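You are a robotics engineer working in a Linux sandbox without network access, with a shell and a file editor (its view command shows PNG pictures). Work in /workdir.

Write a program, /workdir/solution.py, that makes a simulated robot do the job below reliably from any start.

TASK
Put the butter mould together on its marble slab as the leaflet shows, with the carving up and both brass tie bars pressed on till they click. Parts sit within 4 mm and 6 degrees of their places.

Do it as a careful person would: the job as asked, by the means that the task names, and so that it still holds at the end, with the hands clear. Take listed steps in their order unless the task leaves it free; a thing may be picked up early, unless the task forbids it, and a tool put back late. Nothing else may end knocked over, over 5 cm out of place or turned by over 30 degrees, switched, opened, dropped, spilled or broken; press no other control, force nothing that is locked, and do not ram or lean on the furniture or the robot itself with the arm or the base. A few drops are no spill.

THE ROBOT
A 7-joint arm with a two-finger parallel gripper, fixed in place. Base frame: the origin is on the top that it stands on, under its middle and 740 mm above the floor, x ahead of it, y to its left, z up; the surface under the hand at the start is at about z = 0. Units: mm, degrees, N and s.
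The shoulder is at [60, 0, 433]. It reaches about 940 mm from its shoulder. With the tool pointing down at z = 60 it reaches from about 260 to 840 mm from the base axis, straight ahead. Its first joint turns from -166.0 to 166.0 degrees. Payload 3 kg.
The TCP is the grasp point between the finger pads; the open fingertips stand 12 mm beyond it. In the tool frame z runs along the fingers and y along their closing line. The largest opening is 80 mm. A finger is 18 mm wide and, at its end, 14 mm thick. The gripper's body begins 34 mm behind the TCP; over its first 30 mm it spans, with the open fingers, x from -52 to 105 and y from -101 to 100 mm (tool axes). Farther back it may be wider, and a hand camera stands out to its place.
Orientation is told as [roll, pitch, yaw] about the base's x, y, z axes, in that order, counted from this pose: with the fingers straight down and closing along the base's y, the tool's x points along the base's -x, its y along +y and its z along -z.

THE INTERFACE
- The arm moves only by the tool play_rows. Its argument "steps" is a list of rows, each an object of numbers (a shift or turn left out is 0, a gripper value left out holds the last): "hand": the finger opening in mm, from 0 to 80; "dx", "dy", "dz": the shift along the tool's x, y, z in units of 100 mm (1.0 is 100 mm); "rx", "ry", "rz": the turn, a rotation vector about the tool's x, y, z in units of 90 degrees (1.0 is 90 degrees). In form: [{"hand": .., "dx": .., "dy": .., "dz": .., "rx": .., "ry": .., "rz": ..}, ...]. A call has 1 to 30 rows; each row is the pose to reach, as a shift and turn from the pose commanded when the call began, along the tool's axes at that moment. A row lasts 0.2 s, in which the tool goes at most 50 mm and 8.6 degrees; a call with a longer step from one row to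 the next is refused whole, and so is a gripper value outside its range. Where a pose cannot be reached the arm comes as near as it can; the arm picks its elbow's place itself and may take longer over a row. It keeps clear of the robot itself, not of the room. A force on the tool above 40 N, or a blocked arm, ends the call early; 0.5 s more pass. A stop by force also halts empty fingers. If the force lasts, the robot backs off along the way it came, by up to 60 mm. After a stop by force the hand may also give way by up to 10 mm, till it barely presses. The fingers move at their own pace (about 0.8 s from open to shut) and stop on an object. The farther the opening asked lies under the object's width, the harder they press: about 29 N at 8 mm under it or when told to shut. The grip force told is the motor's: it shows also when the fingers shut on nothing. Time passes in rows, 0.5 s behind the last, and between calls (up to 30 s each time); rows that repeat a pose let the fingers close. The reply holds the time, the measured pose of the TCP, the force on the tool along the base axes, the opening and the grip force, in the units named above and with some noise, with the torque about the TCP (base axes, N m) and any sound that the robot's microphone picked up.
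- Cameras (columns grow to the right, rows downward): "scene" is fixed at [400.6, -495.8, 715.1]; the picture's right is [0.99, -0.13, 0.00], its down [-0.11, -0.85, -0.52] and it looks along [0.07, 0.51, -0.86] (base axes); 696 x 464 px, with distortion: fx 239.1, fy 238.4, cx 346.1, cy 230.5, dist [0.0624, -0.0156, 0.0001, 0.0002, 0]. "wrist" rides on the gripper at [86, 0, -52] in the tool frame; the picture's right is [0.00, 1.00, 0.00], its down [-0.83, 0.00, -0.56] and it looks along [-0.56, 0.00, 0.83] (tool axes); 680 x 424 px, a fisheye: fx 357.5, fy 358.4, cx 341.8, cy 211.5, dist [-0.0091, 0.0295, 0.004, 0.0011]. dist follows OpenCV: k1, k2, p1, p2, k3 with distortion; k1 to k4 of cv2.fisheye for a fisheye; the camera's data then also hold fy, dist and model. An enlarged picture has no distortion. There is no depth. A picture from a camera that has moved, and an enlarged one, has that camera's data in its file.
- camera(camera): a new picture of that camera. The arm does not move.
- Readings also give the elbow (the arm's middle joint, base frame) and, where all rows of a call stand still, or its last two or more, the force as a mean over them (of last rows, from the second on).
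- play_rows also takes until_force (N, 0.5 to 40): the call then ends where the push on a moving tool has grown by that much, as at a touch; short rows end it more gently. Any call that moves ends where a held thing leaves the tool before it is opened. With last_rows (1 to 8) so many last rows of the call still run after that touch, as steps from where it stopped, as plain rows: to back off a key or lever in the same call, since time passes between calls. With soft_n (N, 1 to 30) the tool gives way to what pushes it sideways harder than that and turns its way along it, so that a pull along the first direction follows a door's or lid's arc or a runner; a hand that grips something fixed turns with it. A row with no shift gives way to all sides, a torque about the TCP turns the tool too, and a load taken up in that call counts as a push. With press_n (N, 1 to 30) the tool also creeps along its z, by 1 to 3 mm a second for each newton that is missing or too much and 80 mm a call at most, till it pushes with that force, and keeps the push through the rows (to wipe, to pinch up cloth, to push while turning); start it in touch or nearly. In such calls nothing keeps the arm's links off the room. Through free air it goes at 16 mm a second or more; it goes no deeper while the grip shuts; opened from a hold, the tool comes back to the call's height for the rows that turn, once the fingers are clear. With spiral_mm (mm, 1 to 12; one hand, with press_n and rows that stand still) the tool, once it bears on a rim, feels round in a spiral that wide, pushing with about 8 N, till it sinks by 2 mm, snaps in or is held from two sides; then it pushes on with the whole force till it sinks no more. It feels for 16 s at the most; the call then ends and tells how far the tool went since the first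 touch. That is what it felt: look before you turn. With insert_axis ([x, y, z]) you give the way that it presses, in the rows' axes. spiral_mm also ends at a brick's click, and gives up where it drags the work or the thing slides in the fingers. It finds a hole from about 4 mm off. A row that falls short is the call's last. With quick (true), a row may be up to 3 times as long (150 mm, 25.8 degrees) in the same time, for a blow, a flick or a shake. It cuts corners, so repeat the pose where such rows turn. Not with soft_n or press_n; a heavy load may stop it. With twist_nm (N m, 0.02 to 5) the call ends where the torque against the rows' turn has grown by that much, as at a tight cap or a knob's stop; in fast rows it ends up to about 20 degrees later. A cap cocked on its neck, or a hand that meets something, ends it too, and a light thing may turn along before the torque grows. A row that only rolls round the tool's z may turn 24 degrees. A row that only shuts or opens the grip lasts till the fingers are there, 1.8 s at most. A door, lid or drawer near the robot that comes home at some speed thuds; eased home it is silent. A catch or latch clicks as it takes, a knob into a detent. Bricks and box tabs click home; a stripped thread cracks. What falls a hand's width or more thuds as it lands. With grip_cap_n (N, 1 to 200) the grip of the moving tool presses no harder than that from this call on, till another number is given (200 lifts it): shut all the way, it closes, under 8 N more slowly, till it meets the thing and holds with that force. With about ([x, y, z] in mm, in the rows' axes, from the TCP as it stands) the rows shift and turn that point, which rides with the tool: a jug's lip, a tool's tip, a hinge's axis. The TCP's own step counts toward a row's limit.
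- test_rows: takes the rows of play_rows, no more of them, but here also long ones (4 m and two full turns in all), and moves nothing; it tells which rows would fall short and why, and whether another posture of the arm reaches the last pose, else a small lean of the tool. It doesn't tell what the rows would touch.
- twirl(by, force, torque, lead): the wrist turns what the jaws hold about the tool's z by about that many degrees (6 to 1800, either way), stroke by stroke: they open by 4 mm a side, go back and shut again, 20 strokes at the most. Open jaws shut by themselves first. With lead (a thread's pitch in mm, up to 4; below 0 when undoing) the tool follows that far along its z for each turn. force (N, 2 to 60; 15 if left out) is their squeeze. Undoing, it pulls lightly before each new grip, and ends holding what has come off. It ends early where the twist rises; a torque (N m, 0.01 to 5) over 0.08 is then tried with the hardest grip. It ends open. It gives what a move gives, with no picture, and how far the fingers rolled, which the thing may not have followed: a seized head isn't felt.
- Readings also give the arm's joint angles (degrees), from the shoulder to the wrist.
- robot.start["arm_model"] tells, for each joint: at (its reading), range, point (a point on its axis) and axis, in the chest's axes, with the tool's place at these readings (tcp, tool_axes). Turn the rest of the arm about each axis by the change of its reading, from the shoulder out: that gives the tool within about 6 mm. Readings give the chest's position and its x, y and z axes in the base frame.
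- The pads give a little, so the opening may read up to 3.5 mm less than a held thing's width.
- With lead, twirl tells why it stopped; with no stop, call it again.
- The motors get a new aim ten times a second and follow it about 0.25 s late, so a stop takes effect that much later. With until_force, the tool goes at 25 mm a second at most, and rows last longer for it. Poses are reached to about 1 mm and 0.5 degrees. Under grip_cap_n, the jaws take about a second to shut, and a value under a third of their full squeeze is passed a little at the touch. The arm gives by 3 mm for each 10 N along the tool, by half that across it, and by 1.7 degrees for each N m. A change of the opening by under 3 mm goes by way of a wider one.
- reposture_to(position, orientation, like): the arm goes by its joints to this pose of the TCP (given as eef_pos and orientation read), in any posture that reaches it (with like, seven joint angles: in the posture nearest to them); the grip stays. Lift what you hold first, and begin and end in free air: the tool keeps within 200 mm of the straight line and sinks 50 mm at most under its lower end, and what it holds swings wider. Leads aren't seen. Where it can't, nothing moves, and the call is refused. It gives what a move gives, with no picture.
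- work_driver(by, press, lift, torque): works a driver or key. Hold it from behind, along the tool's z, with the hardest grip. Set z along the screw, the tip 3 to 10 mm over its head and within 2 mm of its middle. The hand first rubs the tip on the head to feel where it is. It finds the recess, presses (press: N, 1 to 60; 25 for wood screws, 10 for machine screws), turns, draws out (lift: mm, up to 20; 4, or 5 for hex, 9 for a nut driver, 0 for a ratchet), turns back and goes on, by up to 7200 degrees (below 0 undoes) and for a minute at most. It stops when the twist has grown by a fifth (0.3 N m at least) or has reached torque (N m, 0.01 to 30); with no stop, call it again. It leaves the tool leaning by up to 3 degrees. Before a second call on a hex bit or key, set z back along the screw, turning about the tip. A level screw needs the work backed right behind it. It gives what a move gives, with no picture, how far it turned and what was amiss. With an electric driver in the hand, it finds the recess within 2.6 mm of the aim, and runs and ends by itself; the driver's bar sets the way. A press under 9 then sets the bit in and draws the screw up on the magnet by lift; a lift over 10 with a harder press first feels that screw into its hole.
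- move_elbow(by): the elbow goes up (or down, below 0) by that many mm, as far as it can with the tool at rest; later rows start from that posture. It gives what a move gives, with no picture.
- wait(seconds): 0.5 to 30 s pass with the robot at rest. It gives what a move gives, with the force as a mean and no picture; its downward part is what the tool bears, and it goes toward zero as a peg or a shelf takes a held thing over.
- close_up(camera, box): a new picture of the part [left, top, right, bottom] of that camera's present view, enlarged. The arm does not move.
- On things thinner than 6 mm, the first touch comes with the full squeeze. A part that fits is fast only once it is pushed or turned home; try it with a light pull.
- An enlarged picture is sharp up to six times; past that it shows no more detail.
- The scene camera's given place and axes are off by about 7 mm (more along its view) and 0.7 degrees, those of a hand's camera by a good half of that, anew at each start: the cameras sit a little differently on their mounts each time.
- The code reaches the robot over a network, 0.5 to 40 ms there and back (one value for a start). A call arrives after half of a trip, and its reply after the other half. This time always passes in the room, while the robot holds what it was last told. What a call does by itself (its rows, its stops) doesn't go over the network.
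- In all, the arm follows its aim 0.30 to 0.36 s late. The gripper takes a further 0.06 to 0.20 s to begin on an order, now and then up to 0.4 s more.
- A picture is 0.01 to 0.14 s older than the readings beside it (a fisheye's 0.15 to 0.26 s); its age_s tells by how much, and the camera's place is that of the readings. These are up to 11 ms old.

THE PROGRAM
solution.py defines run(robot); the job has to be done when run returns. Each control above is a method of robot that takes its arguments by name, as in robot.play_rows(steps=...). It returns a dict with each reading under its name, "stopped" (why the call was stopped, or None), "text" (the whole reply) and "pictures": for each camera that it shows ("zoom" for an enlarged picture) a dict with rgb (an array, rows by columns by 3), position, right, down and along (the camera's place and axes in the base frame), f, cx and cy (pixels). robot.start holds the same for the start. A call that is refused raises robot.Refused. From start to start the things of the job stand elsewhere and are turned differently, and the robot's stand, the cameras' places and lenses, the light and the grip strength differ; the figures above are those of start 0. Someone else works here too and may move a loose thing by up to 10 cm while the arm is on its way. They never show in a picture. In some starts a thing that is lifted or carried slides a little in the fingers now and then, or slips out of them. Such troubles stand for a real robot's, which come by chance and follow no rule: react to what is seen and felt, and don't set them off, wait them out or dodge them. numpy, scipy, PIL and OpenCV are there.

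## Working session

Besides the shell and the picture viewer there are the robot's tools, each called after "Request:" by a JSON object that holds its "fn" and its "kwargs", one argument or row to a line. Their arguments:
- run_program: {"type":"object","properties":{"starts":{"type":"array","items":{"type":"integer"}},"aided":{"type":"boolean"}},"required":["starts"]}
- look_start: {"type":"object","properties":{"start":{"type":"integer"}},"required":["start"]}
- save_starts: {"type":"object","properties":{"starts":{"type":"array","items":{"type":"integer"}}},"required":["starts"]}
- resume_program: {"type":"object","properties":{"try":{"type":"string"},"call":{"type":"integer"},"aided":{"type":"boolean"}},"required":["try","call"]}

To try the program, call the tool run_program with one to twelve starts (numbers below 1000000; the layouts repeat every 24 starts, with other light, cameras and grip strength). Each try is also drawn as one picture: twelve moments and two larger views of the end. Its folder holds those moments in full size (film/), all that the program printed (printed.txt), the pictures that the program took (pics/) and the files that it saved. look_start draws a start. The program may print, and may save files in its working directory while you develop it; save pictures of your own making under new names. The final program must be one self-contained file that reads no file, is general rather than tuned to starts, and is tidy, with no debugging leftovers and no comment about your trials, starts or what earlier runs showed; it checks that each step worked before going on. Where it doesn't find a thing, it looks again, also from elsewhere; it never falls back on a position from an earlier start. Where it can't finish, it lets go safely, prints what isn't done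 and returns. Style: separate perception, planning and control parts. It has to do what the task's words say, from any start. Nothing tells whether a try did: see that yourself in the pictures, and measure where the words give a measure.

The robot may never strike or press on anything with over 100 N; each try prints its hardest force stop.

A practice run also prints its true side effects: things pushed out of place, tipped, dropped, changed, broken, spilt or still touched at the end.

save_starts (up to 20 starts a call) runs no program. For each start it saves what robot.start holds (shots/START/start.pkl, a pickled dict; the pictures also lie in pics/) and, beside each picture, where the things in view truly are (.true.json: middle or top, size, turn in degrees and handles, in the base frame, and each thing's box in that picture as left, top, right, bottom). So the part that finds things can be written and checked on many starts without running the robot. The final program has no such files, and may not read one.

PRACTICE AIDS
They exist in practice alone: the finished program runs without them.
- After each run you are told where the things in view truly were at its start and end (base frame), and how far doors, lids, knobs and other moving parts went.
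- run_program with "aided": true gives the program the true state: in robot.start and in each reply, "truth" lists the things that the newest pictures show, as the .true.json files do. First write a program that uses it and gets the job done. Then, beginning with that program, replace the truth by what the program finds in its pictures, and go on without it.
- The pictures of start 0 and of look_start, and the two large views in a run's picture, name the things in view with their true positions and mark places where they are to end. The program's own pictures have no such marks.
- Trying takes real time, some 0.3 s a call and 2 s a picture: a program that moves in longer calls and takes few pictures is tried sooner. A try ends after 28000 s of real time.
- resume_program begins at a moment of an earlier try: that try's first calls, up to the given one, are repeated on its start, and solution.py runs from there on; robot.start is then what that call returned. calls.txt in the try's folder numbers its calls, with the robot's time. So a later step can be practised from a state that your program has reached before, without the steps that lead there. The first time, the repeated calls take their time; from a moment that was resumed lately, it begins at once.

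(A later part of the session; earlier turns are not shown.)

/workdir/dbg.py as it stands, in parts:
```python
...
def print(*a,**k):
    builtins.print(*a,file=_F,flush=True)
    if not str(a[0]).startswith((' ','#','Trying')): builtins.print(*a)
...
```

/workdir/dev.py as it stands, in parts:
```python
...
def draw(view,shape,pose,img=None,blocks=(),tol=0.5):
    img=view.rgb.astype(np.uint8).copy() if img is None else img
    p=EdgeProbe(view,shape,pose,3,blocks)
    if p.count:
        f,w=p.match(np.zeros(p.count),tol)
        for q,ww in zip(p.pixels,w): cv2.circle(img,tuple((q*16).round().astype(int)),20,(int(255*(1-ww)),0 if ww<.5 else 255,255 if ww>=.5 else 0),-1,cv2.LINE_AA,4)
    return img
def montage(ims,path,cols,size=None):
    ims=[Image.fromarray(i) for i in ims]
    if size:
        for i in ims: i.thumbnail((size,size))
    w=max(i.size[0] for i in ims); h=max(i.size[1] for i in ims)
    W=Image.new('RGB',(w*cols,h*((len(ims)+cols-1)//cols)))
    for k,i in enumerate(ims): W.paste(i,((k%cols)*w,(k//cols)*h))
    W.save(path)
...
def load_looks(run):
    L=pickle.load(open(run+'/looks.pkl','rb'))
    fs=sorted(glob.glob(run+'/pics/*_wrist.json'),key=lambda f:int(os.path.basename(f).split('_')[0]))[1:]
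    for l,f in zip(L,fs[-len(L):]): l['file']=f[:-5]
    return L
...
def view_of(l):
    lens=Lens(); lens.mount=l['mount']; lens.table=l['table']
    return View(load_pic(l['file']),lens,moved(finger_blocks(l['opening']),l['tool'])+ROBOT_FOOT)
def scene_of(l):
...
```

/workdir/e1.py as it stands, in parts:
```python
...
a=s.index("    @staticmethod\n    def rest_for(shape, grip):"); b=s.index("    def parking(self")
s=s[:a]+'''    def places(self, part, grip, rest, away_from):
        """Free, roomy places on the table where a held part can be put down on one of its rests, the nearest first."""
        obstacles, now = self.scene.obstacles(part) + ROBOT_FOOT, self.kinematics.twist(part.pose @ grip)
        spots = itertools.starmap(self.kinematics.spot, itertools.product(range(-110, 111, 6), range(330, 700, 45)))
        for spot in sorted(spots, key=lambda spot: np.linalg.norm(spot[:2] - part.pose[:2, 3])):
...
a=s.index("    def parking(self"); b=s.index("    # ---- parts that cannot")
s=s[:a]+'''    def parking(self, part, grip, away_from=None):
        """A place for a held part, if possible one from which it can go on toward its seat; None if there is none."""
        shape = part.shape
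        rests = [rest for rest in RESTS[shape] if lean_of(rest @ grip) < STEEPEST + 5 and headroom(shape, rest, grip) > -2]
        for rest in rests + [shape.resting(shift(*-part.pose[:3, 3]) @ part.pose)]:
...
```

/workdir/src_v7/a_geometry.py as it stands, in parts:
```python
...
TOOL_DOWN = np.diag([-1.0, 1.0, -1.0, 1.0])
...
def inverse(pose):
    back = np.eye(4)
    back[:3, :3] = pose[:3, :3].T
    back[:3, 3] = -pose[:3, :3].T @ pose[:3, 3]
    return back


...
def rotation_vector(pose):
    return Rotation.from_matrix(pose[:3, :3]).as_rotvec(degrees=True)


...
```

```bash
cd /workdir; sed -n 1,345p src/e_planning.py
```

```text
# ======================================================================================
# Planning: kinematics, clearance, grasps and routes
# ======================================================================================

HOVER = 85.0            # how far before a part the hand stops for its last look
GATE = 6.0              # how far above the entry of its seat a part is lined up
CRUISE = 100.0          # no loose thing on the table stands as high as this
STEEPEST = 72.0         # how far the fingers may lean while a part is turned over
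RELEASE = 10.0          # how much wider than a part the fingers open to let it go
WORTH_A_SLIDE = 8.0     # how much more room a part has to gain for a slide to count as progress


class Kinematics:
    LINK_RADIUS = 62.0
    HAND, WRIST = 207.0, 88.0                       # how far behind and beside the TCP the middle of the wrist is
    TWIST = np.array([0, 0, 1, 0, 0.6, 0, 0])       # how much each joint counts as a twist of the arm
    JOINT_MARGIN = np.array([4, 3, 4, 30, 4, 4, 6])

    def __init__(self, start):
        model = start["arm_model"]
        chest = shift(*start["chest position"])
        chest[:3, :3] = np.transpose(start["chest axes"])
        tool = shift(*model["tcp"])
        tool[:3, :3] = np.transpose(model["tool_axes"])
        self.tool = chest @ tool
        self.rest = np.array(model["at"], float)
        self.points = transform(chest, model["point"])
        self.axes = unit(model["axis"]) @ chest[:3, :3].T
        self.low, self.high = np.transpose(model["range"]) + np.array([[1], [-1]]) * self.JOINT_MARGIN
        self.high[3] = model["range"][3][1] - 1
        self.shoulder = self.points[0]
        self.middle_twist = -(self.low[6] + self.high[6]) / 2

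    def forward(self, joints):
        """The tool's pose, and a point on and the direction of each joint's axis."""
        chain, points, axes = np.eye(4), [], []
        for point, axis, angle in zip(self.points, self.axes, joints - self.rest):
            points.append(chain[:3, :3] @ point + chain[:3, 3])
            axes.append(chain[:3, :3] @ axis)
            step = turn(*(angle * axis))
            step[:3, 3] = point - step[:3, :3] @ point
            chain = chain @ step
        return chain @ self.tool, np.array(points), np.array(axes)

    def bearing(self, point):
        return np.degrees(np.arctan2(point[1] - self.shoulder[1], point[0] - self.shoulder[0]))

    def spot(self, bearing, radius):
        return self.shoulder * (1, 1, 0) + radius * turn(z=bearing)[:3, 0]

    def twist(self, pose):
        """How far the tool is turned about the vertical, counted from the bearing."""
        heading = np.degrees(np.arctan2(-pose[1, 0] - pose[0, 1], pose[1, 1] - pose[0, 0]))
        return self.middle_twist + wrap(heading - self.bearing(pose[:3, 3]) - self.middle_twist)

    def polar(self, pose):
        """Bearing, radius and height of the tool, its twist, and its lean."""
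        bearing, twist = self.bearing(pose[:3, 3]), self.twist(pose)
        lean = rotation_vector(turn(z=-bearing - twist) @ pose @ TOOL_DOWN)[:2]
        return np.r_[bearing, np.linalg.norm((pose[:3, 3] - self.shoulder)[:2]), pose[2, 3], twist, lean]

    def cartesian(self, polar):
        bearing, radius, height, twist, *lean = polar
        return flat_pose(*self.spot(bearing, radius)[:2], height, bearing + twist) @ turn(*lean) @ TOOL_DOWN

    def arc(self, start, end):
        """Poses, one row apart, from one polar place to another."""
        bearing, radius, height, twist, *lean = end - start
        way = np.linalg.norm([np.radians(bearing) * max(start[1], end[1]), radius, height])
        swing = np.linalg.norm([bearing + twist, *lean])
        count = int(np.ceil(max(way / 30, swing / 7, abs(twist) / 12, abs(bearing) / 5) - 0.02))
        return [self.cartesian(polar) for polar in np.linspace(start, end, count + 1)[1:]]

    def wrist_turn(self, pose):
        """How far the last joint is from the middle of its range at this pose of the tool."""
        return abs(self.twist(pose) - self.middle_twist)

    def side_lean(self, pose):
        """How far the fingers lean out of the arm's plane; the whole arm has to twist for that."""
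        return np.degrees(np.arcsin(abs(pose[:3, 2] @ turn(z=self.bearing(pose[:3, 3]))[:3, 1])))

    def may_reach(self, pose):
        """A quick test that rules out poses that are much too far away, or twisted too far."""
        wrist = transform(pose, (0, 0, -self.HAND)) - self.shoulder
        along = wrist @ pose[:3, 2]
        across = np.linalg.norm(wrist - along * pose[:3, 2]) - self.WRIST
        return np.hypot(along, across) < 722 and self.wrist_turn(pose) < 160

    def solve(self, pose):
        """Joint angles for a pose, with the elbow and the forearm little twisted; None if it is out of reach."""
        polar = self.polar(pose)
        joints = np.clip([polar[0], 20, 0, 130, 0, 25, -polar[3]], self.low, self.high)
        for iteration in range(30):
            tool, points, axes = self.forward(joints)
            error = np.r_[(pose[:3, 3] - tool[:3, 3]) / 300, cv2.Rodrigues(pose[:3, :3] @ tool[:3, :3].T)[0].ravel()]
            if iteration > 2 and np.linalg.norm(error) < 1e-3:
                folded = joints[3] > 170
                return joints if abs(joints[4]) < (50 if folded else 100) else None
            jacobian = np.r_[np.cross(axes, tool[:3, 3] - points).T / 300, axes.T]
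            ease = 1 / (1 + 4 * self.TWIST)
            for _ in range(2):
                relax = -ease * 4 * self.TWIST * np.radians(joints) * (iteration < 10)
                step = relax + ease * (jacobian.T @ np.linalg.solve(jacobian * ease @ jacobian.T + 1e-5 * np.eye(6),
                                                                    error - jacobian @ relax))
                ease[((joints <= self.low) & (step < 0)) | ((joints >= self.high) & (step > 0))] = 0
            step *= min(1, 0.3 / max(np.abs(step).max(), 1e-9))
            joints = np.clip(joints + np.degrees(step), self.low, self.high)
        return None

    def is_cramped(self, pose):
        """Whether the elbow is all but at its limit at this pose; the arm then twists, and follows rows poorly."""
        joints = self.solve(pose)
        return joints is None or joints[3] > 172

    def link_points(self, joints):
        """Points along the middle of the forearm and the wrist."""
        _, points, axes = self.forward(joints)
        return np.r_[np.linspace(points[3], points[4], 6), [points[6] - 60 * axes[6], points[6] - 110 * axes[6]]]


@dataclass
class Handling:
    """How a kind of part may be held, where it belongs, and from how high its seat is entered.

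    The first height and the first offset are the preferred ones; a positive offset is toward the camera's end.
    """
    heights: tuple
    offsets: tuple
    entry: float
    seats: list
    yaws: tuple = (0, 180)
    rolls: tuple = (0,)
    pressing: tuple = (0,)      # where along it a part is pressed home


def either_way(xs, z, yaw):
    return [flat_pose(x, 0, z, yaw + flip) for x in xs for flip in (0, 180)]


PITCHES = (0, 10, -10, 20, -20, 30, -30, 40, -40)
ROLLS = (0, 4, -4, 8, -8, 12, -12, 16, -16, 20, -20, 24, -24)
HANDLING = {
    PLATE: Handling((15,), (0, 15, -15, 30, -30), 7, either_way([0], SLAB_TOP, 0)),
    SIDE: Handling((38, 48), (12, -12, 30, -30, 42, -42, 74, -74), POST_TOP - SLAB_TOP,
                   [flat_pose(0, -POST_Y, SLAB_TOP, 0), flat_pose(0, POST_Y, SLAB_TOP, 180)], rolls=ROLLS,
                   pressing=(0, -40, 40)),
    END: Handling((40, 46, 52), (-12, 0, 12), BOARD_HEIGHT,
                  either_way([-GROOVE_X, GROOVE_X], SLAB_TOP, 90), rolls=ROLLS),
    BAR: Handling((15,), (0, 12, -12, 24, -24), POST_TOP - SLAB_TOP - BOARD_HEIGHT,
                  either_way([-POST_X, POST_X], SLAB_TOP + BOARD_HEIGHT, 90)),
    PRESS: Handling((KNOB_HEIGHT,), (0,), BOARD_HEIGHT - PLATE_HEIGHT + BAR.size[2],
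                    either_way([0], SLAB_TOP + PLATE_HEIGHT, 0), yaws=tuple(range(0, 360, 45))),
}


def width_at(shape, grip):
    """How wide a part is between the fingers."""
    return 2 * KNOB_RADIUS - 1 if shape.knob else shape.size[np.abs(grip[:3, 1]).argmax()]


def headroom(shape, rest, grip):
    """By how much the hand could be lower, and still keep clear of the table, when it holds a part at a rest."""
    tool = rest @ grip
    lean = np.radians(lean_of(tool))
    wrist = tool[2, 3] + Kinematics.HAND * np.cos(lean) - Kinematics.WRIST * np.sin(lean)
    return min(wrist - Kinematics.LINK_RADIUS - 4, lowest(moved(HAND_BODY, tool)) - 5,
               lowest(moved(finger_blocks(width_at(shape, grip) + RELEASE), tool)) - 1)


def present_rest(part):
    """How a part would rest on the table if it kept its tilt."""
    return part.shape.resting(shift(*-part.pose[:3, 3]) @ part.pose)


def pinches(shape):
    """Frames on a part whose y runs along a line that the fingers can span."""
    if shape.knob:
        return [flat_pose(0, 0, KNOB_HEIGHT, yaw) for yaw in (0, 90)]

    def spots(size):
        offsets = [size / 4 if size > 80 else size / 2 + 2] + ([size / 2 - 12] if size > 30 else [])
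        return [0] + offsets + [-offset for offset in offsets]

    frames = []
    for heading in (turn(), turn(z=90), turn(x=90)):
        length, width, height = np.abs(shape.size @ heading[:3, :3])
        if width < WIDEST - 10:
            frames += [shape.middle() @ heading @ shift(x, 0, z) for x in spots(length) for z in spots(height)]
    return frames


def top_face(shape, pose):
    """The frame, in the part's own, of the middle of the face that is uppermost, and that face's two half sizes."""
    heading = min(HEADINGS, key=lambda heading: -(pose @ heading)[2, 2])
    half = np.abs(shape.size @ heading[:3, :3]) / 2
    top = KNOB_HEIGHT + 12.5 - half[2] if shape.knob and attitude(shape, pose) == UPRIGHT else half[2]
    return shape.middle() @ heading @ shift(z=top), half[:2]


@dataclass
class Grasp:
    """`closing` is the tool's pose in the part's frame as the fingers close, `grip` that once the part hangs."""
    part: Thing
    closing: np.ndarray
    grip: np.ndarray
    awkwardness: float

    def width(self):
        return width_at(self.part.shape, self.grip)

    def opening(self):
        return min(self.width() + 20 + 0.4 * gap(self.closing, self.grip)[1], WIDEST)

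    def pick(self):
        return self.part.pose @ self.closing

    def hover(self):
        return self.pick() @ shift(z=-HOVER)


@dataclass
class Slide:
    """The shut fingertips go to the pose `touch` in a part's frame, and move it along by the vector `step`."""
    part: Thing
    touch: np.ndarray
    step: np.ndarray
    on_top: bool        # whether they press on the part and draw it, or push it from the side

    def hover(self):
        return shift(z=40) @ self.part.pose @ self.touch


@contextmanager
def supposing(owner, **values):
    """Gives some attributes other values for a while."""
    before = {name: getattr(owner, name) for name in values}
    vars(owner).update(values)
    try:
        yield
    finally:
        vars(owner).update(before)


def first(items):
    return next((item for item in items if item is not None), None)


def camera_pose(target, distance, yaw, pitch, spin, aside):
    """The tool's pose at which the camera has the target in the part of its picture that the fingers leave free.

    `spin` turns the hand about the line of sight; `aside` puts the target that far to one side of the picture.
    """
    aim = CAMERA @ turn(x=8) @ turn(y=aside) @ shift(z=distance)
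    heading = turn(z=yaw) @ turn(y=pitch) @ TOOL_DOWN @ turn(*spin * aim[:3, 2])
    return shift(*target) @ heading @ shift(*-aim[:3, 3])


class Clearance:
    """Tells where the hand, with a given opening and load, can be and go among given obstacles."""

    def __init__(self, kinematics, obstacles, opening, load=()):
        self.kinematics = kinematics
        self.obstacles = obstacles
        self.fingers = finger_blocks(opening)
        self.load = list(load)

    def fits(self, pose, margin):
        fingers, body, solid = moved(self.fingers, pose), moved(HAND_BODY, pose), self.obstacles + ROBOT_FOOT
        return (separation(body, solid + [TABLE]) > margin + 2 and separation(fingers, [TABLE]) > 1
                and separation(fingers + moved(self.load, pose), solid) > margin)

    def links_clear(self, joints):
        points = self.kinematics.link_points(joints)
        return all(block.distance(points).min() > Kinematics.LINK_RADIUS for block in self.obstacles + [TABLE, MAST])

    def posture(self, pose):
        joints = self.kinematics.solve(pose) if self.kinematics.may_reach(pose) else None
        return joints if joints is not None and self.links_clear(joints) else None

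    def roomy_posture(self, pose):
        """A posture that leaves room to the robot's own body; None if there is none."""
        joints = self.posture(pose) if separation(moved(HAND_BODY, pose), ROBOT_FOOT) > 35 else None
        return joints if joints is not None and joints[3] < 169 else None

    def can_pass(self, poses, margin):
        return (all(self.kinematics.may_reach(pose) and self.fits(pose, margin) for pose in poses)
                and all(self.posture(pose) is not None for pose in poses))

    def can_glide(self, corners):
        """Whether the hand can go straight from corner to corner."""
        poses = []
        for start, end in zip(corners, corners[1:]):
            distance, angle = gap(start, end)
            shares = np.linspace(0, 1, int(np.ceil(max(distance / 20, angle / 10))) + 1)[1:]
            poses += [blend(start, end, share) for share in shares]
        return self.can_pass(poses, 0.5)

    def outward(self, pose):
        return unit((pose[:3, 3] - self.kinematics.shoulder) * (1, 1, 0))

    def lowest(self, pose):
        return lowest(moved(self.fingers + self.load + HAND_BODY, pose))

    def way_out(self, pose):
        """The corners of a short way from a pose to a roomy one above the things; None if there is none."""
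        rise = max(CRUISE - self.lowest(pose), 0)
        if rise < 3 and self.roomy_posture(pose) is not None:
            return [pose]
        moves = itertools.product((0, 25, 50, 80, 110, 150, 200, -40, -90), (0, 40, 90), (0, 40, -40))
        for out, up, swerve in sorted(moves, key=lambda move: np.abs(move).sum()):
            end = shift(*(out * turn(z=swerve)[:3, :3] @ self.outward(pose) + (rise + up) * UP)) @ pose
            if self.fits(end, 10) and self.roomy_posture(end) is not None:
                ways = ([pose, shift(z=share * rise) @ pose, end] for share in (1.0, 0.6, 0.0))
                way = first(filter(self.can_glide, ways))
                if way is not None:
                    return way
        return None

    def unfolding(self, joints):
        """Poses and postures that lead, by the joints, to a plain and high posture; none if the way is not clear."""
        start = self.kinematics.forward(joints)[0]
        bearing, rolls = self.kinematics.bearing(start[:3, 3]), (joints[6], -self.kinematics.middle_twist)
        folds = ((0, 125), (-20, 125), (10, 95), (-25, 100))
        for swerve, (shoulder, elbow), roll in itertools.product((0, 25, -25), folds, rolls):
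            end = (bearing + swerve, shoulder, 0, elbow, 0, 180 - shoulder - elbow, roll)
            end = np.clip(end, self.kinematics.low, self.kinematics.high)
            postures = np.linspace(joints, end, int(np.abs(end - joints).max() / 12) + 4)[1:]
            poses = [self.kinematics.forward(posture)[0] for posture in postures]
            if all(self.is_airy(pose, start, start) for pose in poses) and all(map(self.links_clear, postures)):
                return list(zip(poses, postures))
        return []

    def route(self, start, end):
        """The poses, one row apart, of the lowest clear way round the shoulder between two roomy poses; else None."""
        ends = [self.kinematics.polar(start), self.kinematics.polar(end)]
        for height, radius in itertools.product((0, 150, 200, 260, 340, 420, 500), (None, 440, 340, 540)):
            corners = np.repeat(ends, 2, axis=0)
            for corner in corners[1:3]:
                corner[1:3] = radius or corner[1], max(corner[2], height)
            poses = [pose for leg in zip(corners, corners[1:]) for pose in self.kinematics.arc(*leg)]
            if (all(self.is_airy(pose, start, end) for pose in poses[:-1])
                    and all(self.posture(pose) is not None for pose in poses[:-1])):
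                return poses
```

```bash
cd /workdir; sed -n 345,680p src/e_planning.py
```

```text
                return poses
        return None

    def is_airy(self, pose, start, end):
        """Whether a pose of a route has room to spare; less will do near the route's ends."""
        travelled = min(np.linalg.norm((pose - other)[:3, 3]) for other in (start, end))
        floor = min(CRUISE - 5, self.lowest(start) + 0.5 * travelled - 5)
        return self.lowest(pose) > floor and self.fits(pose, min(15.0, 0.15 * travelled - 2))

    def viewpoint(self, target, distance, yaw, pitch):
        """A roomy pose that looks at the target about as asked, and past the load; None if there is none."""
        options = itertools.product((0, 25, -25, 50, -50, 90, -90, 180), (0, 15, -15, -30, 30), (0, 35, -35, 70, -70),
                                    (1.0, 1.3, 1.7), (38, -38) if self.load else (0,))
        for swerve, nod, spin, farther, aside in sorted(options, key=lambda way: np.abs(way) @ (0.5, 1, 0.2, 60, 0)):
            pose = camera_pose(target, distance * farther, yaw + swerve, pitch + nod, spin, aside)
            bearing, radius = self.kinematics.polar(pose)[:2]
            if (radius > 230 and abs(bearing - self.kinematics.bearing(target)) < 60 and abs(bearing) < 135
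                    and lean_of(pose) < 46 and self.lowest(pose) > CRUISE + 15 and self.fits(pose, 25)
                    and not any(block.hides((pose @ CAMERA)[:3, 3], target[None], 0)[0] for block in ROBOT_FOOT)
                    and self.roomy_posture(pose) is not None):
                return pose
        return None


class Planner:
    """Chooses grasps, seats and places for the parts."""

    def __init__(self, kinematics, scene):
        self.kinematics = kinematics
        self.scene = scene
        self.shunned = []       # poses of the tool that it was kept from reaching
        self.missed = []        # poses of the tool at which a part did not go in

    def clearance(self, opening, *without, load=()):
        return Clearance(self.kinematics, self.scene.obstacles(*without), opening, load)

    def is_shunned(self, pose):
        return any(is_near(pose, other, 20, 12) for other in self.shunned)

    # ---- grasps

    def upright_grasps(self, part):
        """All ways of holding an upright part from above, the plainest first."""
        handling, grasps = HANDLING[part.shape], []
        far = np.linalg.norm((part.pose[:3, 3] - self.kinematics.shoulder)[:2]) > 700
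        for height, offset, yaw, pitch, roll in itertools.product(
                handling.heights, handling.offsets, handling.yaws, PITCHES, handling.rolls if far else (0,)):
            rise = 9 * abs(np.sin(np.radians(pitch))) * (height < 2 * FINGERTIP)
            centre = turn(z=yaw) @ shift(-offset, 0, height + rise)
            grip = centre @ turn(y=pitch) @ TOOL_DOWN
            awkwardness = (abs(offset - handling.offsets[0]) / 3 + abs(pitch) + 3 * abs(roll)
                           + height - handling.heights[0] + self.kinematics.wrist_turn(part.pose @ grip) / 60)
            grasps.append(Grasp(part, centre @ turn(x=roll) @ turn(y=pitch) @ TOOL_DOWN, grip, awkwardness))
        return sorted(grasps, key=lambda grasp: grasp.awkwardness) if part.attitude() == UPRIGHT else []

    def turning_grasps(self, part, goal):
        """All ways of holding a part so that it can be put down in the attitude `goal`, or a better one."""
        shape, grasps = part.shape, []
        floor = max(lowest(part.blocks()), 0) + 2
        rests = [rest for rest in RESTS[shape] + [present_rest(part)] if attitude(shape, rest) <= goal]
        for pinch in (pinch for pinch in pinches(shape) if abs((part.pose @ pinch)[2, 1]) < 0.6):
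            upward = unit((part.pose @ pinch)[2, :3] * (1, 0, 1))
            lever = np.linalg.norm((inverse(shape.middle()) @ pinch)[:3, 3])
            for angle, flip in itertools.product(range(0, 360, 5), (0, 180)):
                heading = turn(y=angle) @ turn(z=flip)
                tool = part.pose @ pinch @ heading
                if lean_of(tool) > STEEPEST:
                    continue
                tips = moved(finger_blocks(width_at(shape, pinch) + 12)[::3], tool)
                grip = pinch @ shift(*max(floor - lowest(tips), 0) * upward) @ heading
                rest = first(rest for rest in rests
                             if lean_of(rest @ grip) <= STEEPEST and headroom(shape, rest, grip) > 0.5)
                if rest is not None and self.holds_well(shape, grip):
                    leans = lean_of(tool) + self.kinematics.side_lean(tool) / 2
                    cramped = 3 * max(8 - headroom(shape, rest, grip), 0) + 1.5 * max(lean_of(rest @ grip) - 45, 0)
                    grasps.append(Grasp(part, grip, grip, 200 * attitude(shape, rest) + leans + cramped + lever / 3))
        return sorted(grasps, key=lambda grasp: grasp.awkwardness)

    @staticmethod
    def holds_well(shape, grip):
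        """Whether enough of the finger pads lies on the part, and the hand's body keeps clear of it."""
        pad = transform(grip, [(x, 0, z) for x in (-7, 0, 7) for z in (11, 7, 3, -1)])
        covered = np.min([block.distance(pad) for block in shape.blocks], axis=0) < 0
        return covered.sum() >= 4 and separation(moved(HAND_BODY, grip), shape.blocks) > 3

    def can_pick(self, grasp, margin=3.0):
        pick = grasp.pick()
        path = [pick, pick @ shift(z=-HOVER / 2), grasp.hover(), shift(z=HOVER) @ pick]
        clearance = self.clearance(grasp.opening(), grasp.part)
        return (not self.is_shunned(pick) and clearance.can_pass(path, margin)
                and all(clearance.way_out(pose) for pose in path[2:]))

    def onward_grasps(self, part, limit=None):
        """The grasps for putting an upright part in, at most `limit` of them, or for righting a fallen one."""
        if part.attitude() == UPRIGHT:
            return self.upright_grasps(part)[:limit]
        return self.turning_grasps(part, part.attitude() - 1)

    def advances(self, grasp):
        """Whether one of those grasps can be made, and an upright part be put in with it."""
        part = grasp.part
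        return self.can_pick(grasp) and (part.attitude() != UPRIGHT or self.seat_for(part, grasp.grip) is not None)

    def grasp_to_advance(self, part):
        """The plainest grasp that advances a part, unless another gets it into the same seat with much less strain."""
        grasps = self.onward_grasps(part)
        best = first(filter(self.advances, grasps))
        if best is None or part.attitude() != UPRIGHT:
            return best
        goal = self.seat_for(part, best.grip)
        plainest, least = best.awkwardness, self.strain(best, goal)
        for grasp in grasps:
            seat = self.seat_for(part, grasp.grip) if plainest < grasp.awkwardness < least else None
            if seat is not None and np.allclose(seat[:3, 3], goal[:3, 3]):
                if self.strain(grasp, seat) < least and self.can_pick(grasp):
                    best, least = grasp, self.strain(grasp, seat)
        return best

    def strain(self, grasp, seat):
        """A grasp's awkwardness, with more for a long way in with a cramped arm, and for each miss made so."""
        target, entry = self.scene.slab.pose @ seat @ grasp.grip, HANDLING[grasp.part.shape].entry
        cramp = sum(weight * self.kinematics.is_cramped(shift(z=height) @ target)
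                    for height, weight in ((0, 0.25), (entry + GATE, 0.4), (entry + 40, 0.1)))
        return grasp.awkwardness + cramp * entry + 5 * sum(is_near(target, pose, 20, 12) for pose in self.missed)

    def leads_on(self, part, pose, grasps):
        """Whether one of the grasps would advance the part if it lay at this pose."""
        with supposing(part, pose=pose):
            return any(map(self.advances, grasps))

    def any_grasp(self, part):
        for margin in (3.0, 1.0):
            grasps = self.upright_grasps(part) + self.turning_grasps(part, LYING)
            grasp = first(grasp for grasp in grasps if self.can_pick(grasp, margin))
            if grasp is not None:
                return grasp
        return None

    # ---- seats and places

    def can_set(self, part, grip, place, entry):
        """Whether a part held so can be lowered to a place, and the hand be drawn away again."""
        path = [shift(z=height) @ place @ grip for height in np.linspace(0, max(entry + GATE, 30), 3)]
        clearance = self.clearance(width_at(part.shape, grip) + RELEASE, part)
        laden = self.clearance(width_at(part.shape, grip), part, load=moved(part.shape.blocks, inverse(grip)))
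        return not self.is_shunned(path[0]) and clearance.can_pass(path, 0.5) and laden.way_out(path[-1]) is not None

    def can_put_down(self, part, grip, place):
        """The same for a place on the table, which the hand leaves backward."""
        with supposing(part, pose=place):
            return self.can_pick(Grasp(part, grip, grip, 0)) and self.can_set(part, grip, place, HOVER)

    def free_seats(self, shape):
        return [seat for seat in HANDLING[shape].seats if self.scene.is_free(seat, shape)]

    def seat_for(self, part, grip):
        """A free seat, the nearer first, that the part can be put into with this grip; None if there is none."""
        slab = self.scene.slab.pose
        seats = sorted(self.free_seats(part.shape), key=lambda seat: (
            round(np.linalg.norm((slab @ seat)[:2, 3])), self.kinematics.wrist_turn(slab @ seat @ grip)))
        return first(seat for seat in seats
                     if lean_of(grip) < 46 and self.can_set(part, grip, slab @ seat, HANDLING[part.shape].entry))

    def seat_under(self, part):
        """The free seat into which a loose part has fallen; None if there is none."""
        for seat in self.free_seats(part.shape):
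            offset = inverse(self.scene.slab.pose @ seat) @ part.pose
            if is_near(shift(z=offset[2, 3]), offset, 5, 10) and offset[2, 3] < HANDLING[part.shape].entry - 3:
                return seat
        return None

    def places(self, part, grip, rest, away_from):
        """Free, roomy places on the table where a held part can be put down on one of its rests, the nearest first."""
        obstacles, now = self.scene.obstacles(part) + ROBOT_FOOT, self.kinematics.twist(part.pose @ grip)
        spots = itertools.starmap(self.kinematics.spot, itertools.product(range(-110, 111, 6), range(330, 700, 45)))
        if away_from is not None:
            least = np.clip(np.linalg.norm((part.middle() - away_from)[:2]) + 60, 260, 400)
            spots = [spot for spot in spots if np.linalg.norm(spot - away_from) > least]
        for spot in sorted(spots, key=lambda spot: np.linalg.norm(spot[:2] - part.pose[:2, 3])):
            if self.scene.table_margin(spot[None]) > 30:
                places = [flat_pose(*spot, yaw) @ rest for yaw in range(0, 360, 30)]
                for place in sorted(places, key=lambda place: abs(self.kinematics.twist(place @ grip) - now)):
                    blocks = moved(part.shape.blocks, place)
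                    if (self.kinematics.side_lean(place @ grip) < 20 and separation(blocks, obstacles) > 45
                            and self.scene.table_margin(corners_of(blocks)) > 30
                            and self.can_put_down(part, grip, place)):
                        yield place

    def parking(self, part, grip, away_from=None):
        """A place for a held part, if possible one from which it can go on toward its seat; None if there is none."""
        shape = part.shape
        rests = [rest for rest in RESTS[shape]
                 if lean_of(rest @ grip) < STEEPEST + 5 and headroom(shape, rest, grip) > -2]
        for rest in rests + [present_rest(part)]:
            rest, places = shift(z=max(0.5 - headroom(shape, rest, grip), 0)) @ rest, []
            with supposing(part, pose=settled(shape, shift(x=500) @ rest)):
                grasps = self.onward_grasps(part, limit=30)
            for place in itertools.islice(self.places(part, grip, rest, away_from), 60):
                places.append(place)
                if self.leads_on(part, settled(shape, place), grasps):
                    return place
            if places:
                return places[-1]
        return None

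    # ---- parts that cannot be grasped where they are

    def fingertip_poses(self, points, yaws):
        """Poses of the tool with the edge of the shut fingertips at one of the points, the most upright first."""
        poses = [(abs(pitch) + np.linalg.norm(point - points[0]) / 4,
                  flat_pose(*point, yaw) @ turn(y=pitch) @ TOOL_DOWN @ shift(9 * np.sign(pitch), 0, -FINGERTIP))
                 for point, pitch, yaw in itertools.product(points, PITCHES, yaws)]
        poses.sort(key=lambda entry: entry[0] + self.kinematics.wrist_turn(entry[1]) / 30)
        return (pose for _, pose in poses if self.kinematics.may_reach(pose) and not self.is_shunned(pose))

    def touches(self, part, spots):
        """The poses at which the shut fingertips can press on one of some spots of a part's top."""
        clearance, crowded = self.clearance(0, part), self.clearance(0)
        points = transform(part.pose @ top_face(part.shape, part.pose)[0], [(x, y, 0) for x, y in spots])
        for touch in self.fingertip_poses(points, yaw_of(part.pose) + np.arange(0, 360, 15)):
            path = [shift(z=height) @ touch for height in (-3, 12, 40)]
            if crowded.fits(path[1], 0.5) and clearance.can_pass(path, 2.0) and crowded.way_out(path[-1]):
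                yield touch

    def freedom(self, part, pose, obstacles):
        """How easy a part at this pose would be to grasp: its room, less for lying too far out or too far in."""
        blocks, middle = moved(part.shape.blocks, pose), (pose @ part.shape.middle())[:3, 3]
        radius = np.linalg.norm((middle - self.kinematics.shoulder)[:2])
        overhead = min(block.distance(middle * (1, 1, 0) + 180 * UP) for block in obstacles)
        return (min(separation(blocks, obstacles), 45) + 0.3 * min(overhead, 170)
                - 0.4 * max(radius - 680, 300 - radius, 0) - max(30 - self.scene.table_margin(corners_of(blocks)), 0))

    def shifts(self, part):
        """The level shifts of a part that nothing is in the way of, each after the freedom that it gains."""
        obstacles, blocks = self.scene.obstacles(part) + ROBOT_FOOT, part.blocks()
        flat, _ = squared(part.shape, part.pose)
        flat = shift(z=-lowest(moved(part.shape.blocks, flat))) @ flat
        along = (flat @ top_face(part.shape, flat)[0])[:3, 0]
        now, squeeze = self.freedom(part, flat, obstacles), min(separation(blocks, obstacles), 0) - 2
        margin = min(self.scene.table_margin(corners_of(blocks)), 30) - 10
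        for heading in np.arange(0, 360, 22.5):
            way = turn(z=heading)[:3, :3] @ along
            for distance in range(30, 181, 30):
                if any(separation(moved(blocks, shift(*(distance - short) * way)), obstacles) < squeeze
                       for short in (20, 10, 0)):
                    break
                if self.scene.table_margin(corners_of(blocks) + distance * way) > margin:
                    yield self.freedom(part, shift(*distance * way) @ flat, obstacles) - now, distance * way

    def drag(self, part, step, touches):
        """Draws a part along by one of the touches on its top, if it is squat enough not to tip over; else None."""
        face, half = top_face(part.shape, part.pose)
        face, clearance = part.pose @ face, self.clearance(0, part)
        footing = (half / np.maximum(np.abs(unit(step) @ face[:3, :2]), 1e-3)).min()
        if footing < 0.9 * np.abs(part.shape.size @ inverse(part.pose)[:3, :3] @ face[:3, 2]) / 2:
            return None
        for touch in touches:
            end = shift(*step) @ touch
            if clearance.can_glide([shift(z=-3) @ touch, shift(z=-3) @ end, shift(z=40) @ end]):
                return Slide(part, inverse(part.pose) @ touch, step, True)
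        return None

    def push(self, part, step):
        """Pushes a part along from behind, if it has a face square to the way; else None."""
        clearance, crowded, blocks, way = self.clearance(0, part), self.clearance(0), part.blocks(), unit(step)
        if np.abs(way @ squared(part.shape, part.pose)[0][:3, :3]).max() < 0.99:
            return None
        behind = part.middle() - way * ((part.middle() - corners_of(blocks[:1])) @ way).max()
        heights = (max(part.middle()[2] - 5, 3), corners_of(blocks[:1])[:, 2].max() - 6)
        points = np.array([(*behind[:2], height) for height in heights])
        for pose in self.fingertip_poses(points, np.degrees(np.arctan2(way[1], way[0])) + np.arange(0, 360, 90)):
            starts = (shift(*-back * way) @ pose for back in range(3, 100, 3))
            start = first(pose for pose in starts if separation(moved(clearance.fingers, pose), blocks) > 4)
            if start is not None and crowded.can_pass([start, shift(z=40) @ start], 1.0):
                end = shift(*step) @ start
                if clearance.can_glide([start, end, shift(z=40) @ end]) and crowded.way_out(shift(z=40) @ start):
                    return Slide(part, inverse(part.pose) @ start, step, False)
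        return None

    def slides(self, part, steps):
        """The drags and pushes that move a part by one of the steps."""
        half = top_face(part.shape, part.pose)[1]
        spots = [(x * half[0], y * half[1]) for x in (0, 0.4, -0.4, 0.72, -0.72) for y in (0, 0.5, -0.5)]
        spots = [spot for spot in spots if (half - np.abs(spot)).min() > 4.9]
        touches = list(itertools.islice(self.touches(part, spots), 8)) if spots and not part.shape.knob else []
        return filter(None, (self.drag(part, step, touches) or self.push(part, step) for step in steps))

    def freeing_slide(self, part):
        """A short slide after which a part can be grasped, if possible into more room; None if there is none."""
        grasps = self.onward_grasps(part, limit=24)
        shifts = sorted(self.shifts(part), key=lambda entry: (entry[0] <= WORTH_A_SLIDE, np.linalg.norm(entry[1])))
        return first(slide for slide in self.slides(part, [step for gain, step in shifts if gain > -20])
                     if self.leads_on(part, shift(*0.85 * slide.step) @ part.pose, grasps))

    def any_slide(self, part):
        shifts = sorted(self.shifts(part), key=lambda entry: 0.06 * np.linalg.norm(entry[1]) - entry[0])
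        return first(self.slides(part, [step for gain, step in shifts if gain > WORTH_A_SLIDE]))

    def blocker(self, part, way):
        """The move of a neighbour that has to give way before `way` finds a move for the part; else None."""
        near = sorted((other for other in self.scene.loose() if other is not part),
                      key=lambda other: np.linalg.norm(other.middle() - part.middle()))[:3]
        fast = set()
        for group in (group for size in (1, 2, 3) for group in itertools.combinations(near, size)):
            with supposing(self.scene, parts=[other for other in self.scene.parts if other not in group]):
                helps = fast.isdisjoint(group) and way(part) is not None
            if helps:
                move = first(map(self.any_grasp, group)) or first(map(self.any_slide, group))
                if move is not None:
                    return move
                fast.update(group)
        return None

    def next_move(self, parts):
        """A grasp or a slide, and the one of some parts that it gets nearer to its seat; None if there is none."""
        grasps = list(filter(None, map(self.grasp_to_advance, parts)))
        if grasps:
            grasp = min(grasps, key=lambda grasp: grasp.awkwardness)
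            return grasp, grasp.part
        ways = (self.any_grasp, self.freeing_slide, self.any_slide)
        for way, directly, part in itertools.product(ways, (True, False), parts):
            move = way(part) if directly else self.blocker(part, way)
            if move is not None:
                return move, part
        return None

    def survey_poses(self, twist):
        """Two arcs of high views over the whole table; a different `twist` looks from elsewhere."""
        arcs = ((380, 32, (-75, -25, 25, 75)), (470, 8, (88, 53, 18, -18, -53, -88)))
        for radius, pitch, bearings in arcs:
            for bearing in np.array(bearings) + twist:
                eye = self.kinematics.spot(bearing, radius) + 500 * UP
                yield shift(*eye) @ turn(z=bearing + 2 * twist) @ turn(y=pitch) @ TOOL_DOWN @ shift(*-CAMERA[:3, 3])
```

```bash
cd /workdir; cat dbg.py | cut -c1-220; cat dev_why.py | head -40; cat dev_held.py | head -40
```

```text
# ---- DEV ONLY
import pickle, time, traceback
np.set_printoptions(precision=1,suppress=True,linewidth=200)
import builtins
_F=open('log.txt','w')
def print(*a,**k):
    builtins.print(*a,file=_F,flush=True)
    if not str(a[0]).startswith((' ','#','Trying')): builtins.print(*a)
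_LOG=[]; _ST={'n':0,'truth':None,'t':0}
class _R:
    def __init__(s,r): s._r=r; s.start=r.start; s.Refused=r.Refused
    def __getattr__(s,name):
        f=getattr(s._r,name)
        def g(**k):
            _ST['n']+=1
            if _ST['n']>1150: raise SystemError('too many calls')
            try: d=f(**k)
            except s.Refused as e: print('   #%d REFUSED %s %s'%(_ST['n'],name,str(e)[:120])); raise
            if d.get('truth'): _ST['truth']=d['truth']
            _ST['t']=d.get('t',_ST['t'])
            keys=('t:','eef_pos','orientation','wrist_force','ft_torque','opening','gripper_force','joint angles','elbow','chest','mean force','truth','joints allow','stops so far')
            x=' | '.join(l[:170] for l in d['text'].split('\n') if l and not l.startswith(keys))
            if x and name not in('camera','close_up') and not (x.startswith('stopped in row') and 'as much as was asked' in x and 'heard' not in x):
                x=x.replace("the force on the tool changed by as much as was asked; the commanded pose now lies on the row's line","F")
                print('   #%d %s pos %s op %s: %s'%(_ST['n'],name,d.get('eef_pos'),d.get('opening'),x[:330]))
            return d
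        return g
def _fmt(a):
    if isinstance(a,Thing): return a.shape.name
    if isinstance(a,Shape): return a.name
    if isinstance(a,Grasp): return 'G(%s at %s grip %s %s roll %.0f)'%(a.part.shape.name,a.part.pose[:2,3],a.grip[:3,3],rotation_vector(a.grip@TOOL_DOWN),gap(a.grip,a.closing)[1])
    if isinstance(a,Slide): return 'Slide(%s at %s by %s)'%(a.part.shape.name,a.part.pose[:2,3],a.step[:2])
    if isinstance(a,np.ndarray) and a.shape==(4,4): return 'P(%s %.0f)'%(a[:3,3],yaw_of(a))
    if isinstance(a,Fit): return 'Fit(%s %.2f n%d d%.1f)'%(_fmt(a.pose),a.support,a.count,a.doubt)
    if isinstance(a,float): return '%.1f'%a
    if isinstance(a,list): return '[%d]'%len(a)
    return str(a)[:60]
def _trace(cls,name,post=None,pre=True):
    if not hasattr(cls,name): return
    f=getattr(cls,name)
    def g(self,*a,**k):
        if pre: print('#%d t%.0f %s(%s)'%(_ST['n'],_ST['t'],name,', '.join(map(_fmt,a))))
        before=post(self,a,None,None) if post else None
        r=f(self,*a,**k)
        if post: post(self,a,r,before if before is not None else 0)
        return r
    setattr(cls,name,g)
def _d(A,B):
    d=inverse(A)@B; return np.r_[d[:3,3],rotation_vector(d)]
_last=[None]
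_rp=refine_pose
def refine_pose(*a,**k):
    r=_rp(*a,**k); _last.append(r); del _last[:-12]; return r
def _sup(pose):
    f=[x for x in _last if x is not None and x.pose is pose]
    return 'sup %.2f n%d d%.1f'%(f[-1].support,f[-1].count,f[-1].doubt) if f else 'nofit '+' '.join('%.2f/%.1f'%(x.support,x.doubt) for x in _last[-2:] if x)
def _p_part(self,a,r,b):
    if b is None: return a[0].pose.copy()
    print('     %s -> %s %s %s'%(a[0].shape.name,r,_d(b,a[0].pose),_sup(a[0].pose)))
def _p_mould(self,a,r,b):
    if b is None: return self.slab.pose.copy()
    print('     mould -> %s %s z%.1f %s'%(r,_d(b,self.slab.pose)[[0,1,5]],self.slab.pose[2,3],_sup(self.slab.pose)))
def _p_seat(self,a,r,b):
    if b is not None: print('     seating %s %s'%(_d(self.slab.pose@a[0].seat,r.pose),_sup(r.pose)))
def _p_low(self,a,r,b):
    if b is not None: print('     lower -> %.1f %s'%(r,_d(a[0],self.arm.pose)[:2]))
def _p_scene(self,a,r,b):
    if b is not None: print('     scene:',', '.join('%s %s %.0f'%(t.shape.name,t.pose[:3,3].round(),yaw_of(t.pose)) for t in self.scene.things() if t.seat is None),'mount',self.hand.lens.mount)
for _n in ('survey','calibrate','find_mould','take','put_aside','line_up','insert','press_home','inspect','look_round','withdraw','search','slide'): _trace(Job,_n)
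for _n in ('explore',): _trace(Job,_n,_p_scene)
for _n in ('put_down','feel_in'): _trace(Hand,_n)
_trace(Hand,'lower',_p_low,False)
def _p_stand(self,a,r,b):
    if b is None: return self.stand.pose.copy()
    if gap(b,self.stand.pose)[0]>3: print('     stand moved',_d(b,self.stand.pose)[[0,1,5]])
_trace(Scene,'follow_stand',_p_stand,False)
_trace(Scene,'locate',_p_part,False); _trace(Scene,'locate_held',_p_part,False); _trace(Scene,'locate_mould',_p_mould,False); _trace(Scene,'seating',_p_seat,False)
def _p_cruise(self,a,r,b):
    if b is not None:
        q=self.planner.kinematics.solve(self.arm.pose)
        if q is None or np.abs(q-self.arm.joints).max()>25: print('     posture',self.arm.joints.round(),None if q is None else q.round())
_trace(Hand,'cruise',_p_cruise,False)
def _p_str(self,a,r,b):
    if b is None: return (self.arm.joints.round(),self.arm.pose,_ST['t'])
    if _ST['t']>b[2] and (gap(b[1],self.arm.pose)[0]>2 or _ST.get('v')): print('     straighten',b[0],'->',self.arm.joints.round(),'tool %.1f %.1f'%gap(b[1],self.arm.pose),'%.1fs'%(_ST['t']-b[2]))
_trace(Hand,'straighten',_p_str,False)
_FALL=[]
_ff=Scene.find_fallen
def _ff2(self,shape,place,views,seats):
    things=[(t.shape.name,t.pose.copy(),t.seat,False) for t in self.things()]
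    r=_ff(self,shape,place,views,seats)
    _FALL.append(dict(shape=shape.name,place=place,things=things,looks=[v.index for v in views],found=None if r is None else r.pose.copy(),n=_ST['n']))
    tr=[t for v in views for t in (_LOG[v.index]['truth'] or []) if shape.name in t['name']]
    tr=min(tr,key=lambda t:np.linalg.norm(np.subtract(t['centre'],place if r is None else r.middle())),default=None)
    print('     fallen %s ->'%shape.name,None if r is None else '%s att %d up %s'%(r.middle(),r.attitude(),(r.pose[2,:3]*100).round()),'true',tr and (tr['centre'],tr.get('tilt'),tr['foot_top_z']))
    return r
Scene.find_fallen=_ff2
def _p_or(self,a,r,b):
    if b is None: return a[0].pose.copy()
    print('     orient',['%.3f'%MARKS[a[0].shape](a[0].shape.turned(b,h),[v.behind(self.obstacles(a[0])) for v in a[1]]) for h in LOOKALIKES[a[0].shape]],'up',(a[0].pose[2,:3]*100).round())
_trace(Scene,'orient',_p_or,False)
_look=Hand.look
def _look2(self):
    v=_look(self); v.index=len(_LOG)
    _LOG.append(dict(n=_ST['n'],tool=self.arm.pose,opening=self.arm.opening,mount=self.lens.mount.copy(),table=self.lens.table.copy(),truth=_ST['truth'],
        things=[(t.shape.name,t.pose.copy(),t.seat,t is self.held) for t in self.scene.things()],grip=self.grip,by=[f.name for f in traceback.extract_stack()[-5:-1]]))
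    return v
Hand.look=_look2
_run=run
def run(robot):
    t0=time.process_time()
    try: _run(_R(robot))
    except SystemError as e: print('ABORT',e)
    finally:
        pickle.dump(_LOG,open('looks.pkl','wb')); pickle.dump(_FALL,open('falls.pkl','wb')); print('END calls',_ST['n'],'t',_ST['t'],'cpu %.0f'%(time.process_time()-t0))
_cp=Scene.check_parts
def _cp2(self,view,*w):
    b=list(self.parts); _cp(self,view,*w)
    for p in b:
        if p not in self.parts: print('     check_parts forgot',p.shape.name,p.middle(),'true',[t['centre'] for t in _ST['truth'] or [] if p.shape.name in t['name']])
Scene.check_parts=_cp2
from dev_plan import *
st=pickle.load(open('shots/9/start.pkl','rb')); K=Kinematics(st)
print(st['arm_model']['range'], K.low, K.high)
def why(P,pose,opening,ob,load=(),near=None):
    fingers, body = moved(finger_blocks(opening), pose), moved(HAND_BODY, pose)
    q=K.solve(pose,near)
    return 'body/ob %.0f body/foot %.0f body/table %.0f fing %.0f'%(separation(body,ob),separation(body,ROBOT_FOOT),separation(body,[TABLE]),separation(fingers+moved(load,pose),ob+ROBOT_FOOT))+' q %s'%(None if q is None else q.round())+('' if q is None else ' links %s'%P.links_clear(q,ob))
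for n,shape in ((1,END),(4,SIDE),(20,SIDE),(20,END)):
    sc=true_scene(n); P=Planner(K,sc); H=HANDLING[shape]
    print('L',n,shape.name,sc.slab.pose[:2,3],yaw_of(sc.slab.pose))
    seats=sorted(H.seats,key=lambda s:np.linalg.norm((sc.slab.pose@s)[:2,3]-(60,0)))[:2 if shape is END else 1]
    for s in seats:
        for yaw in ((0,) if shape is END else (0,180)):
          for h in (0,H.entry+10,H.entry+45):
            pose=shift(z=h)@sc.slab.pose@s@shift(0,0,H.heights[-1])@turn(z=yaw)@TOOL_DOWN
            print('  ',yaw,h,pose[:3,3],why(P,pose,H.width+10,sc.obstacles()))
for n,shape in ((4,PLATE),(7,PLATE),(9,BAR),(10,BAR),(13,BAR),(22,BAR),(17,SIDE),(14,BAR)):
    sc=true_scene(n); P=Planner(K,sc); H=HANDLING[shape]
    for part in sc.loose(shape):
        g=next(P.grasps(part),None)
        print('L',n,shape.name,part.pose[:2,3],yaw_of(part.pose),None if g is None else (g.grip[:3,3],rotation_vector(g.grip@TOOL_DOWN)))
        if g is None: continue
        pose=shift(z=HOVER)@g.pick
        if P.landing(pose,H.width,sc.obstacles(part),moved(shape.blocks,inverse(g.grip))) is None:
            for out in (0,50,110,200):
                print('    ',out,why(P,shift(*(out*P.outward(pose)))@pose,H.width,sc.obstacles(part),moved(shape.blocks,inverse(g.grip))))
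"""held fits from disturbed priors"""
from dev_reg import *
def one(run):
    out=[]; rng=np.random.default_rng(1)
    if '023_start20' in run: return out
    for i,l in enumerate(load_looks(run)):
        if 'file' not in l or not l['truth'] or 'look_at_held' not in l['by']: continue
        sc,t=scene_of(l); v=view_of(l)
        if t is None: continue
        tr=truth_of(l,t)
        if tr is None or np.linalg.norm(centre(t)-tr['centre'])>12: continue
        T=l['tool']; p0=shift(*(np.array(tr['centre'])-centre(t)))@t.pose
        for k in range(3):
            d=(rng.uniform(-9,9),0,rng.uniform(-5,5)) if k else (0,0,0); sw=rng.uniform(-14,14)*(k==2)
            t.pose=T@shift(*d)@turn(y=sw)@inverse(T)@p0; t0=time.process_time()
            ok=sc.locate_held(t,T,[v]); e=t.pose[:3,:3].T@(centre(t)-tr['centre'])
            out.append((run[5:],l['n'],k,t.shape.name,ok,e,gap(p0,t.pose)[1],np.round(d),round(sw),time.process_time()-t0))
    return out
if __name__=='__main__':
    runs=[r for p in sys.argv[1:] for r in sorted(glob.glob('runs/'+p)) if os.path.exists(r+'/looks.pkl') and glob.glob(r+'/pics/*')]
    with Pool(2) as p: R=sum(p.map(one,runs,1),[])
    pickle.dump(R,open('/tmp/held.pkl','wb'))
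    for n in sorted({r[3] for r in R}):
        print(n,' | '.join('n%d fail %d bad %d'%(len(S),sum(not r[4] for r in S),sum(r[4] and (np.linalg.norm(r[5])>3.5 or r[6]>5) for r in S)) for S in ([r for r in R if r[3]==n and r[2]==k] for k in range(3))))
    print('%.2f s each'%np.mean([r[-1] for r in R]))
```

```bash
cd /workdir; cat > t31.py <<'E'
from dev import *
run='runs/052_start284'
L=load_looks(run)
ims=[]
for l in L:
    if 368<=l['n']<=412 and 'look_at_held' in l['by']:
        sc,h=scene_of(l); v=view_of(l)
        print(l['n'],l['tool'][:3,3],rotation_vector(l['tool']@TOOL_DOWN),'part in slab',(inverse(sc.slab.pose)@h.pose)[:3,3],rotation_vector(inverse(sc.slab.pose)@h.pose))
        img=draw(v,h.shape,h.pose)
        ims.append(cv2.resize(img[120:424,190:500],None,fx=1.6,fy=1.6))
montage(ims,'v/a.png',3)
E
python3 t31.py; sed -n 368,408p runs/052_start284/calls.txt | cut -c1-250
```

```text
372 [303.8  69.7 152. ] [-8.23 19.   47.94] part in slab [ 60.27   0.32 112.13] [-0.14 -0.3  89.57]
380 [304.2  69.2 122. ] [-8.4  18.96 48.93] part in slab [59.88  0.1  82.01] [ 0.14  0.08 90.12]
389 [304.8  69.5 122.4] [-7.92 17.91 48.41] part in slab [59.76 -0.26 81.99] [ 0.09  0.22 89.64]
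395 [304.9  70.  123. ] [-6.96 16.78 49.09] part in slab [60.12 -0.38 82.1 ] [-0.28  0.07 90.04]
409 [304.9  69.1 155.3] [-6.18 14.98 48.8 ] part in slab [ 59.54   0.5  112.76] [ 0.09 -0.1  89.73]
368 602.0 s play_rows
369 603.0 s play_rows
370 605.5 s play_rows
371 606.5 s wait
372 606.5 s camera
373 608.8 s play_rows
374 609.7 s play_rows
375 610.6 s play_rows
376 611.5 s play_rows
377 612.4 s play_rows
378 613.3 s play_rows
379 614.3 s wait
380 614.3 s camera
381 615.5 s play_rows
382 616.4 s play_rows
383 617.3 s play_rows
384 618.2 s play_rows
385 619.1 s play_rows
386 620.0 s play_rows
387 620.9 s play_rows
388 621.9 s wait
389 621.9 s camera
390 623.1 s play_rows
391 624.0 s play_rows
392 624.9 s play_rows
393 625.7 s play_rows
394 626.8 s wait
395 626.8 s camera
396 628.0 s play_rows
397 628.9 s play_rows
398 629.8 s play_rows
399 630.6 s play_rows
400 631.5 s play_rows
401 632.4 s play_rows
402 635.1 s play_rows
403 636.3 s play_rows
404 653.6 s play_rows
405 654.9 s play_rows
406 656.0 s play_rows
407 657.5 s play_rows
408 658.6 s wait
```

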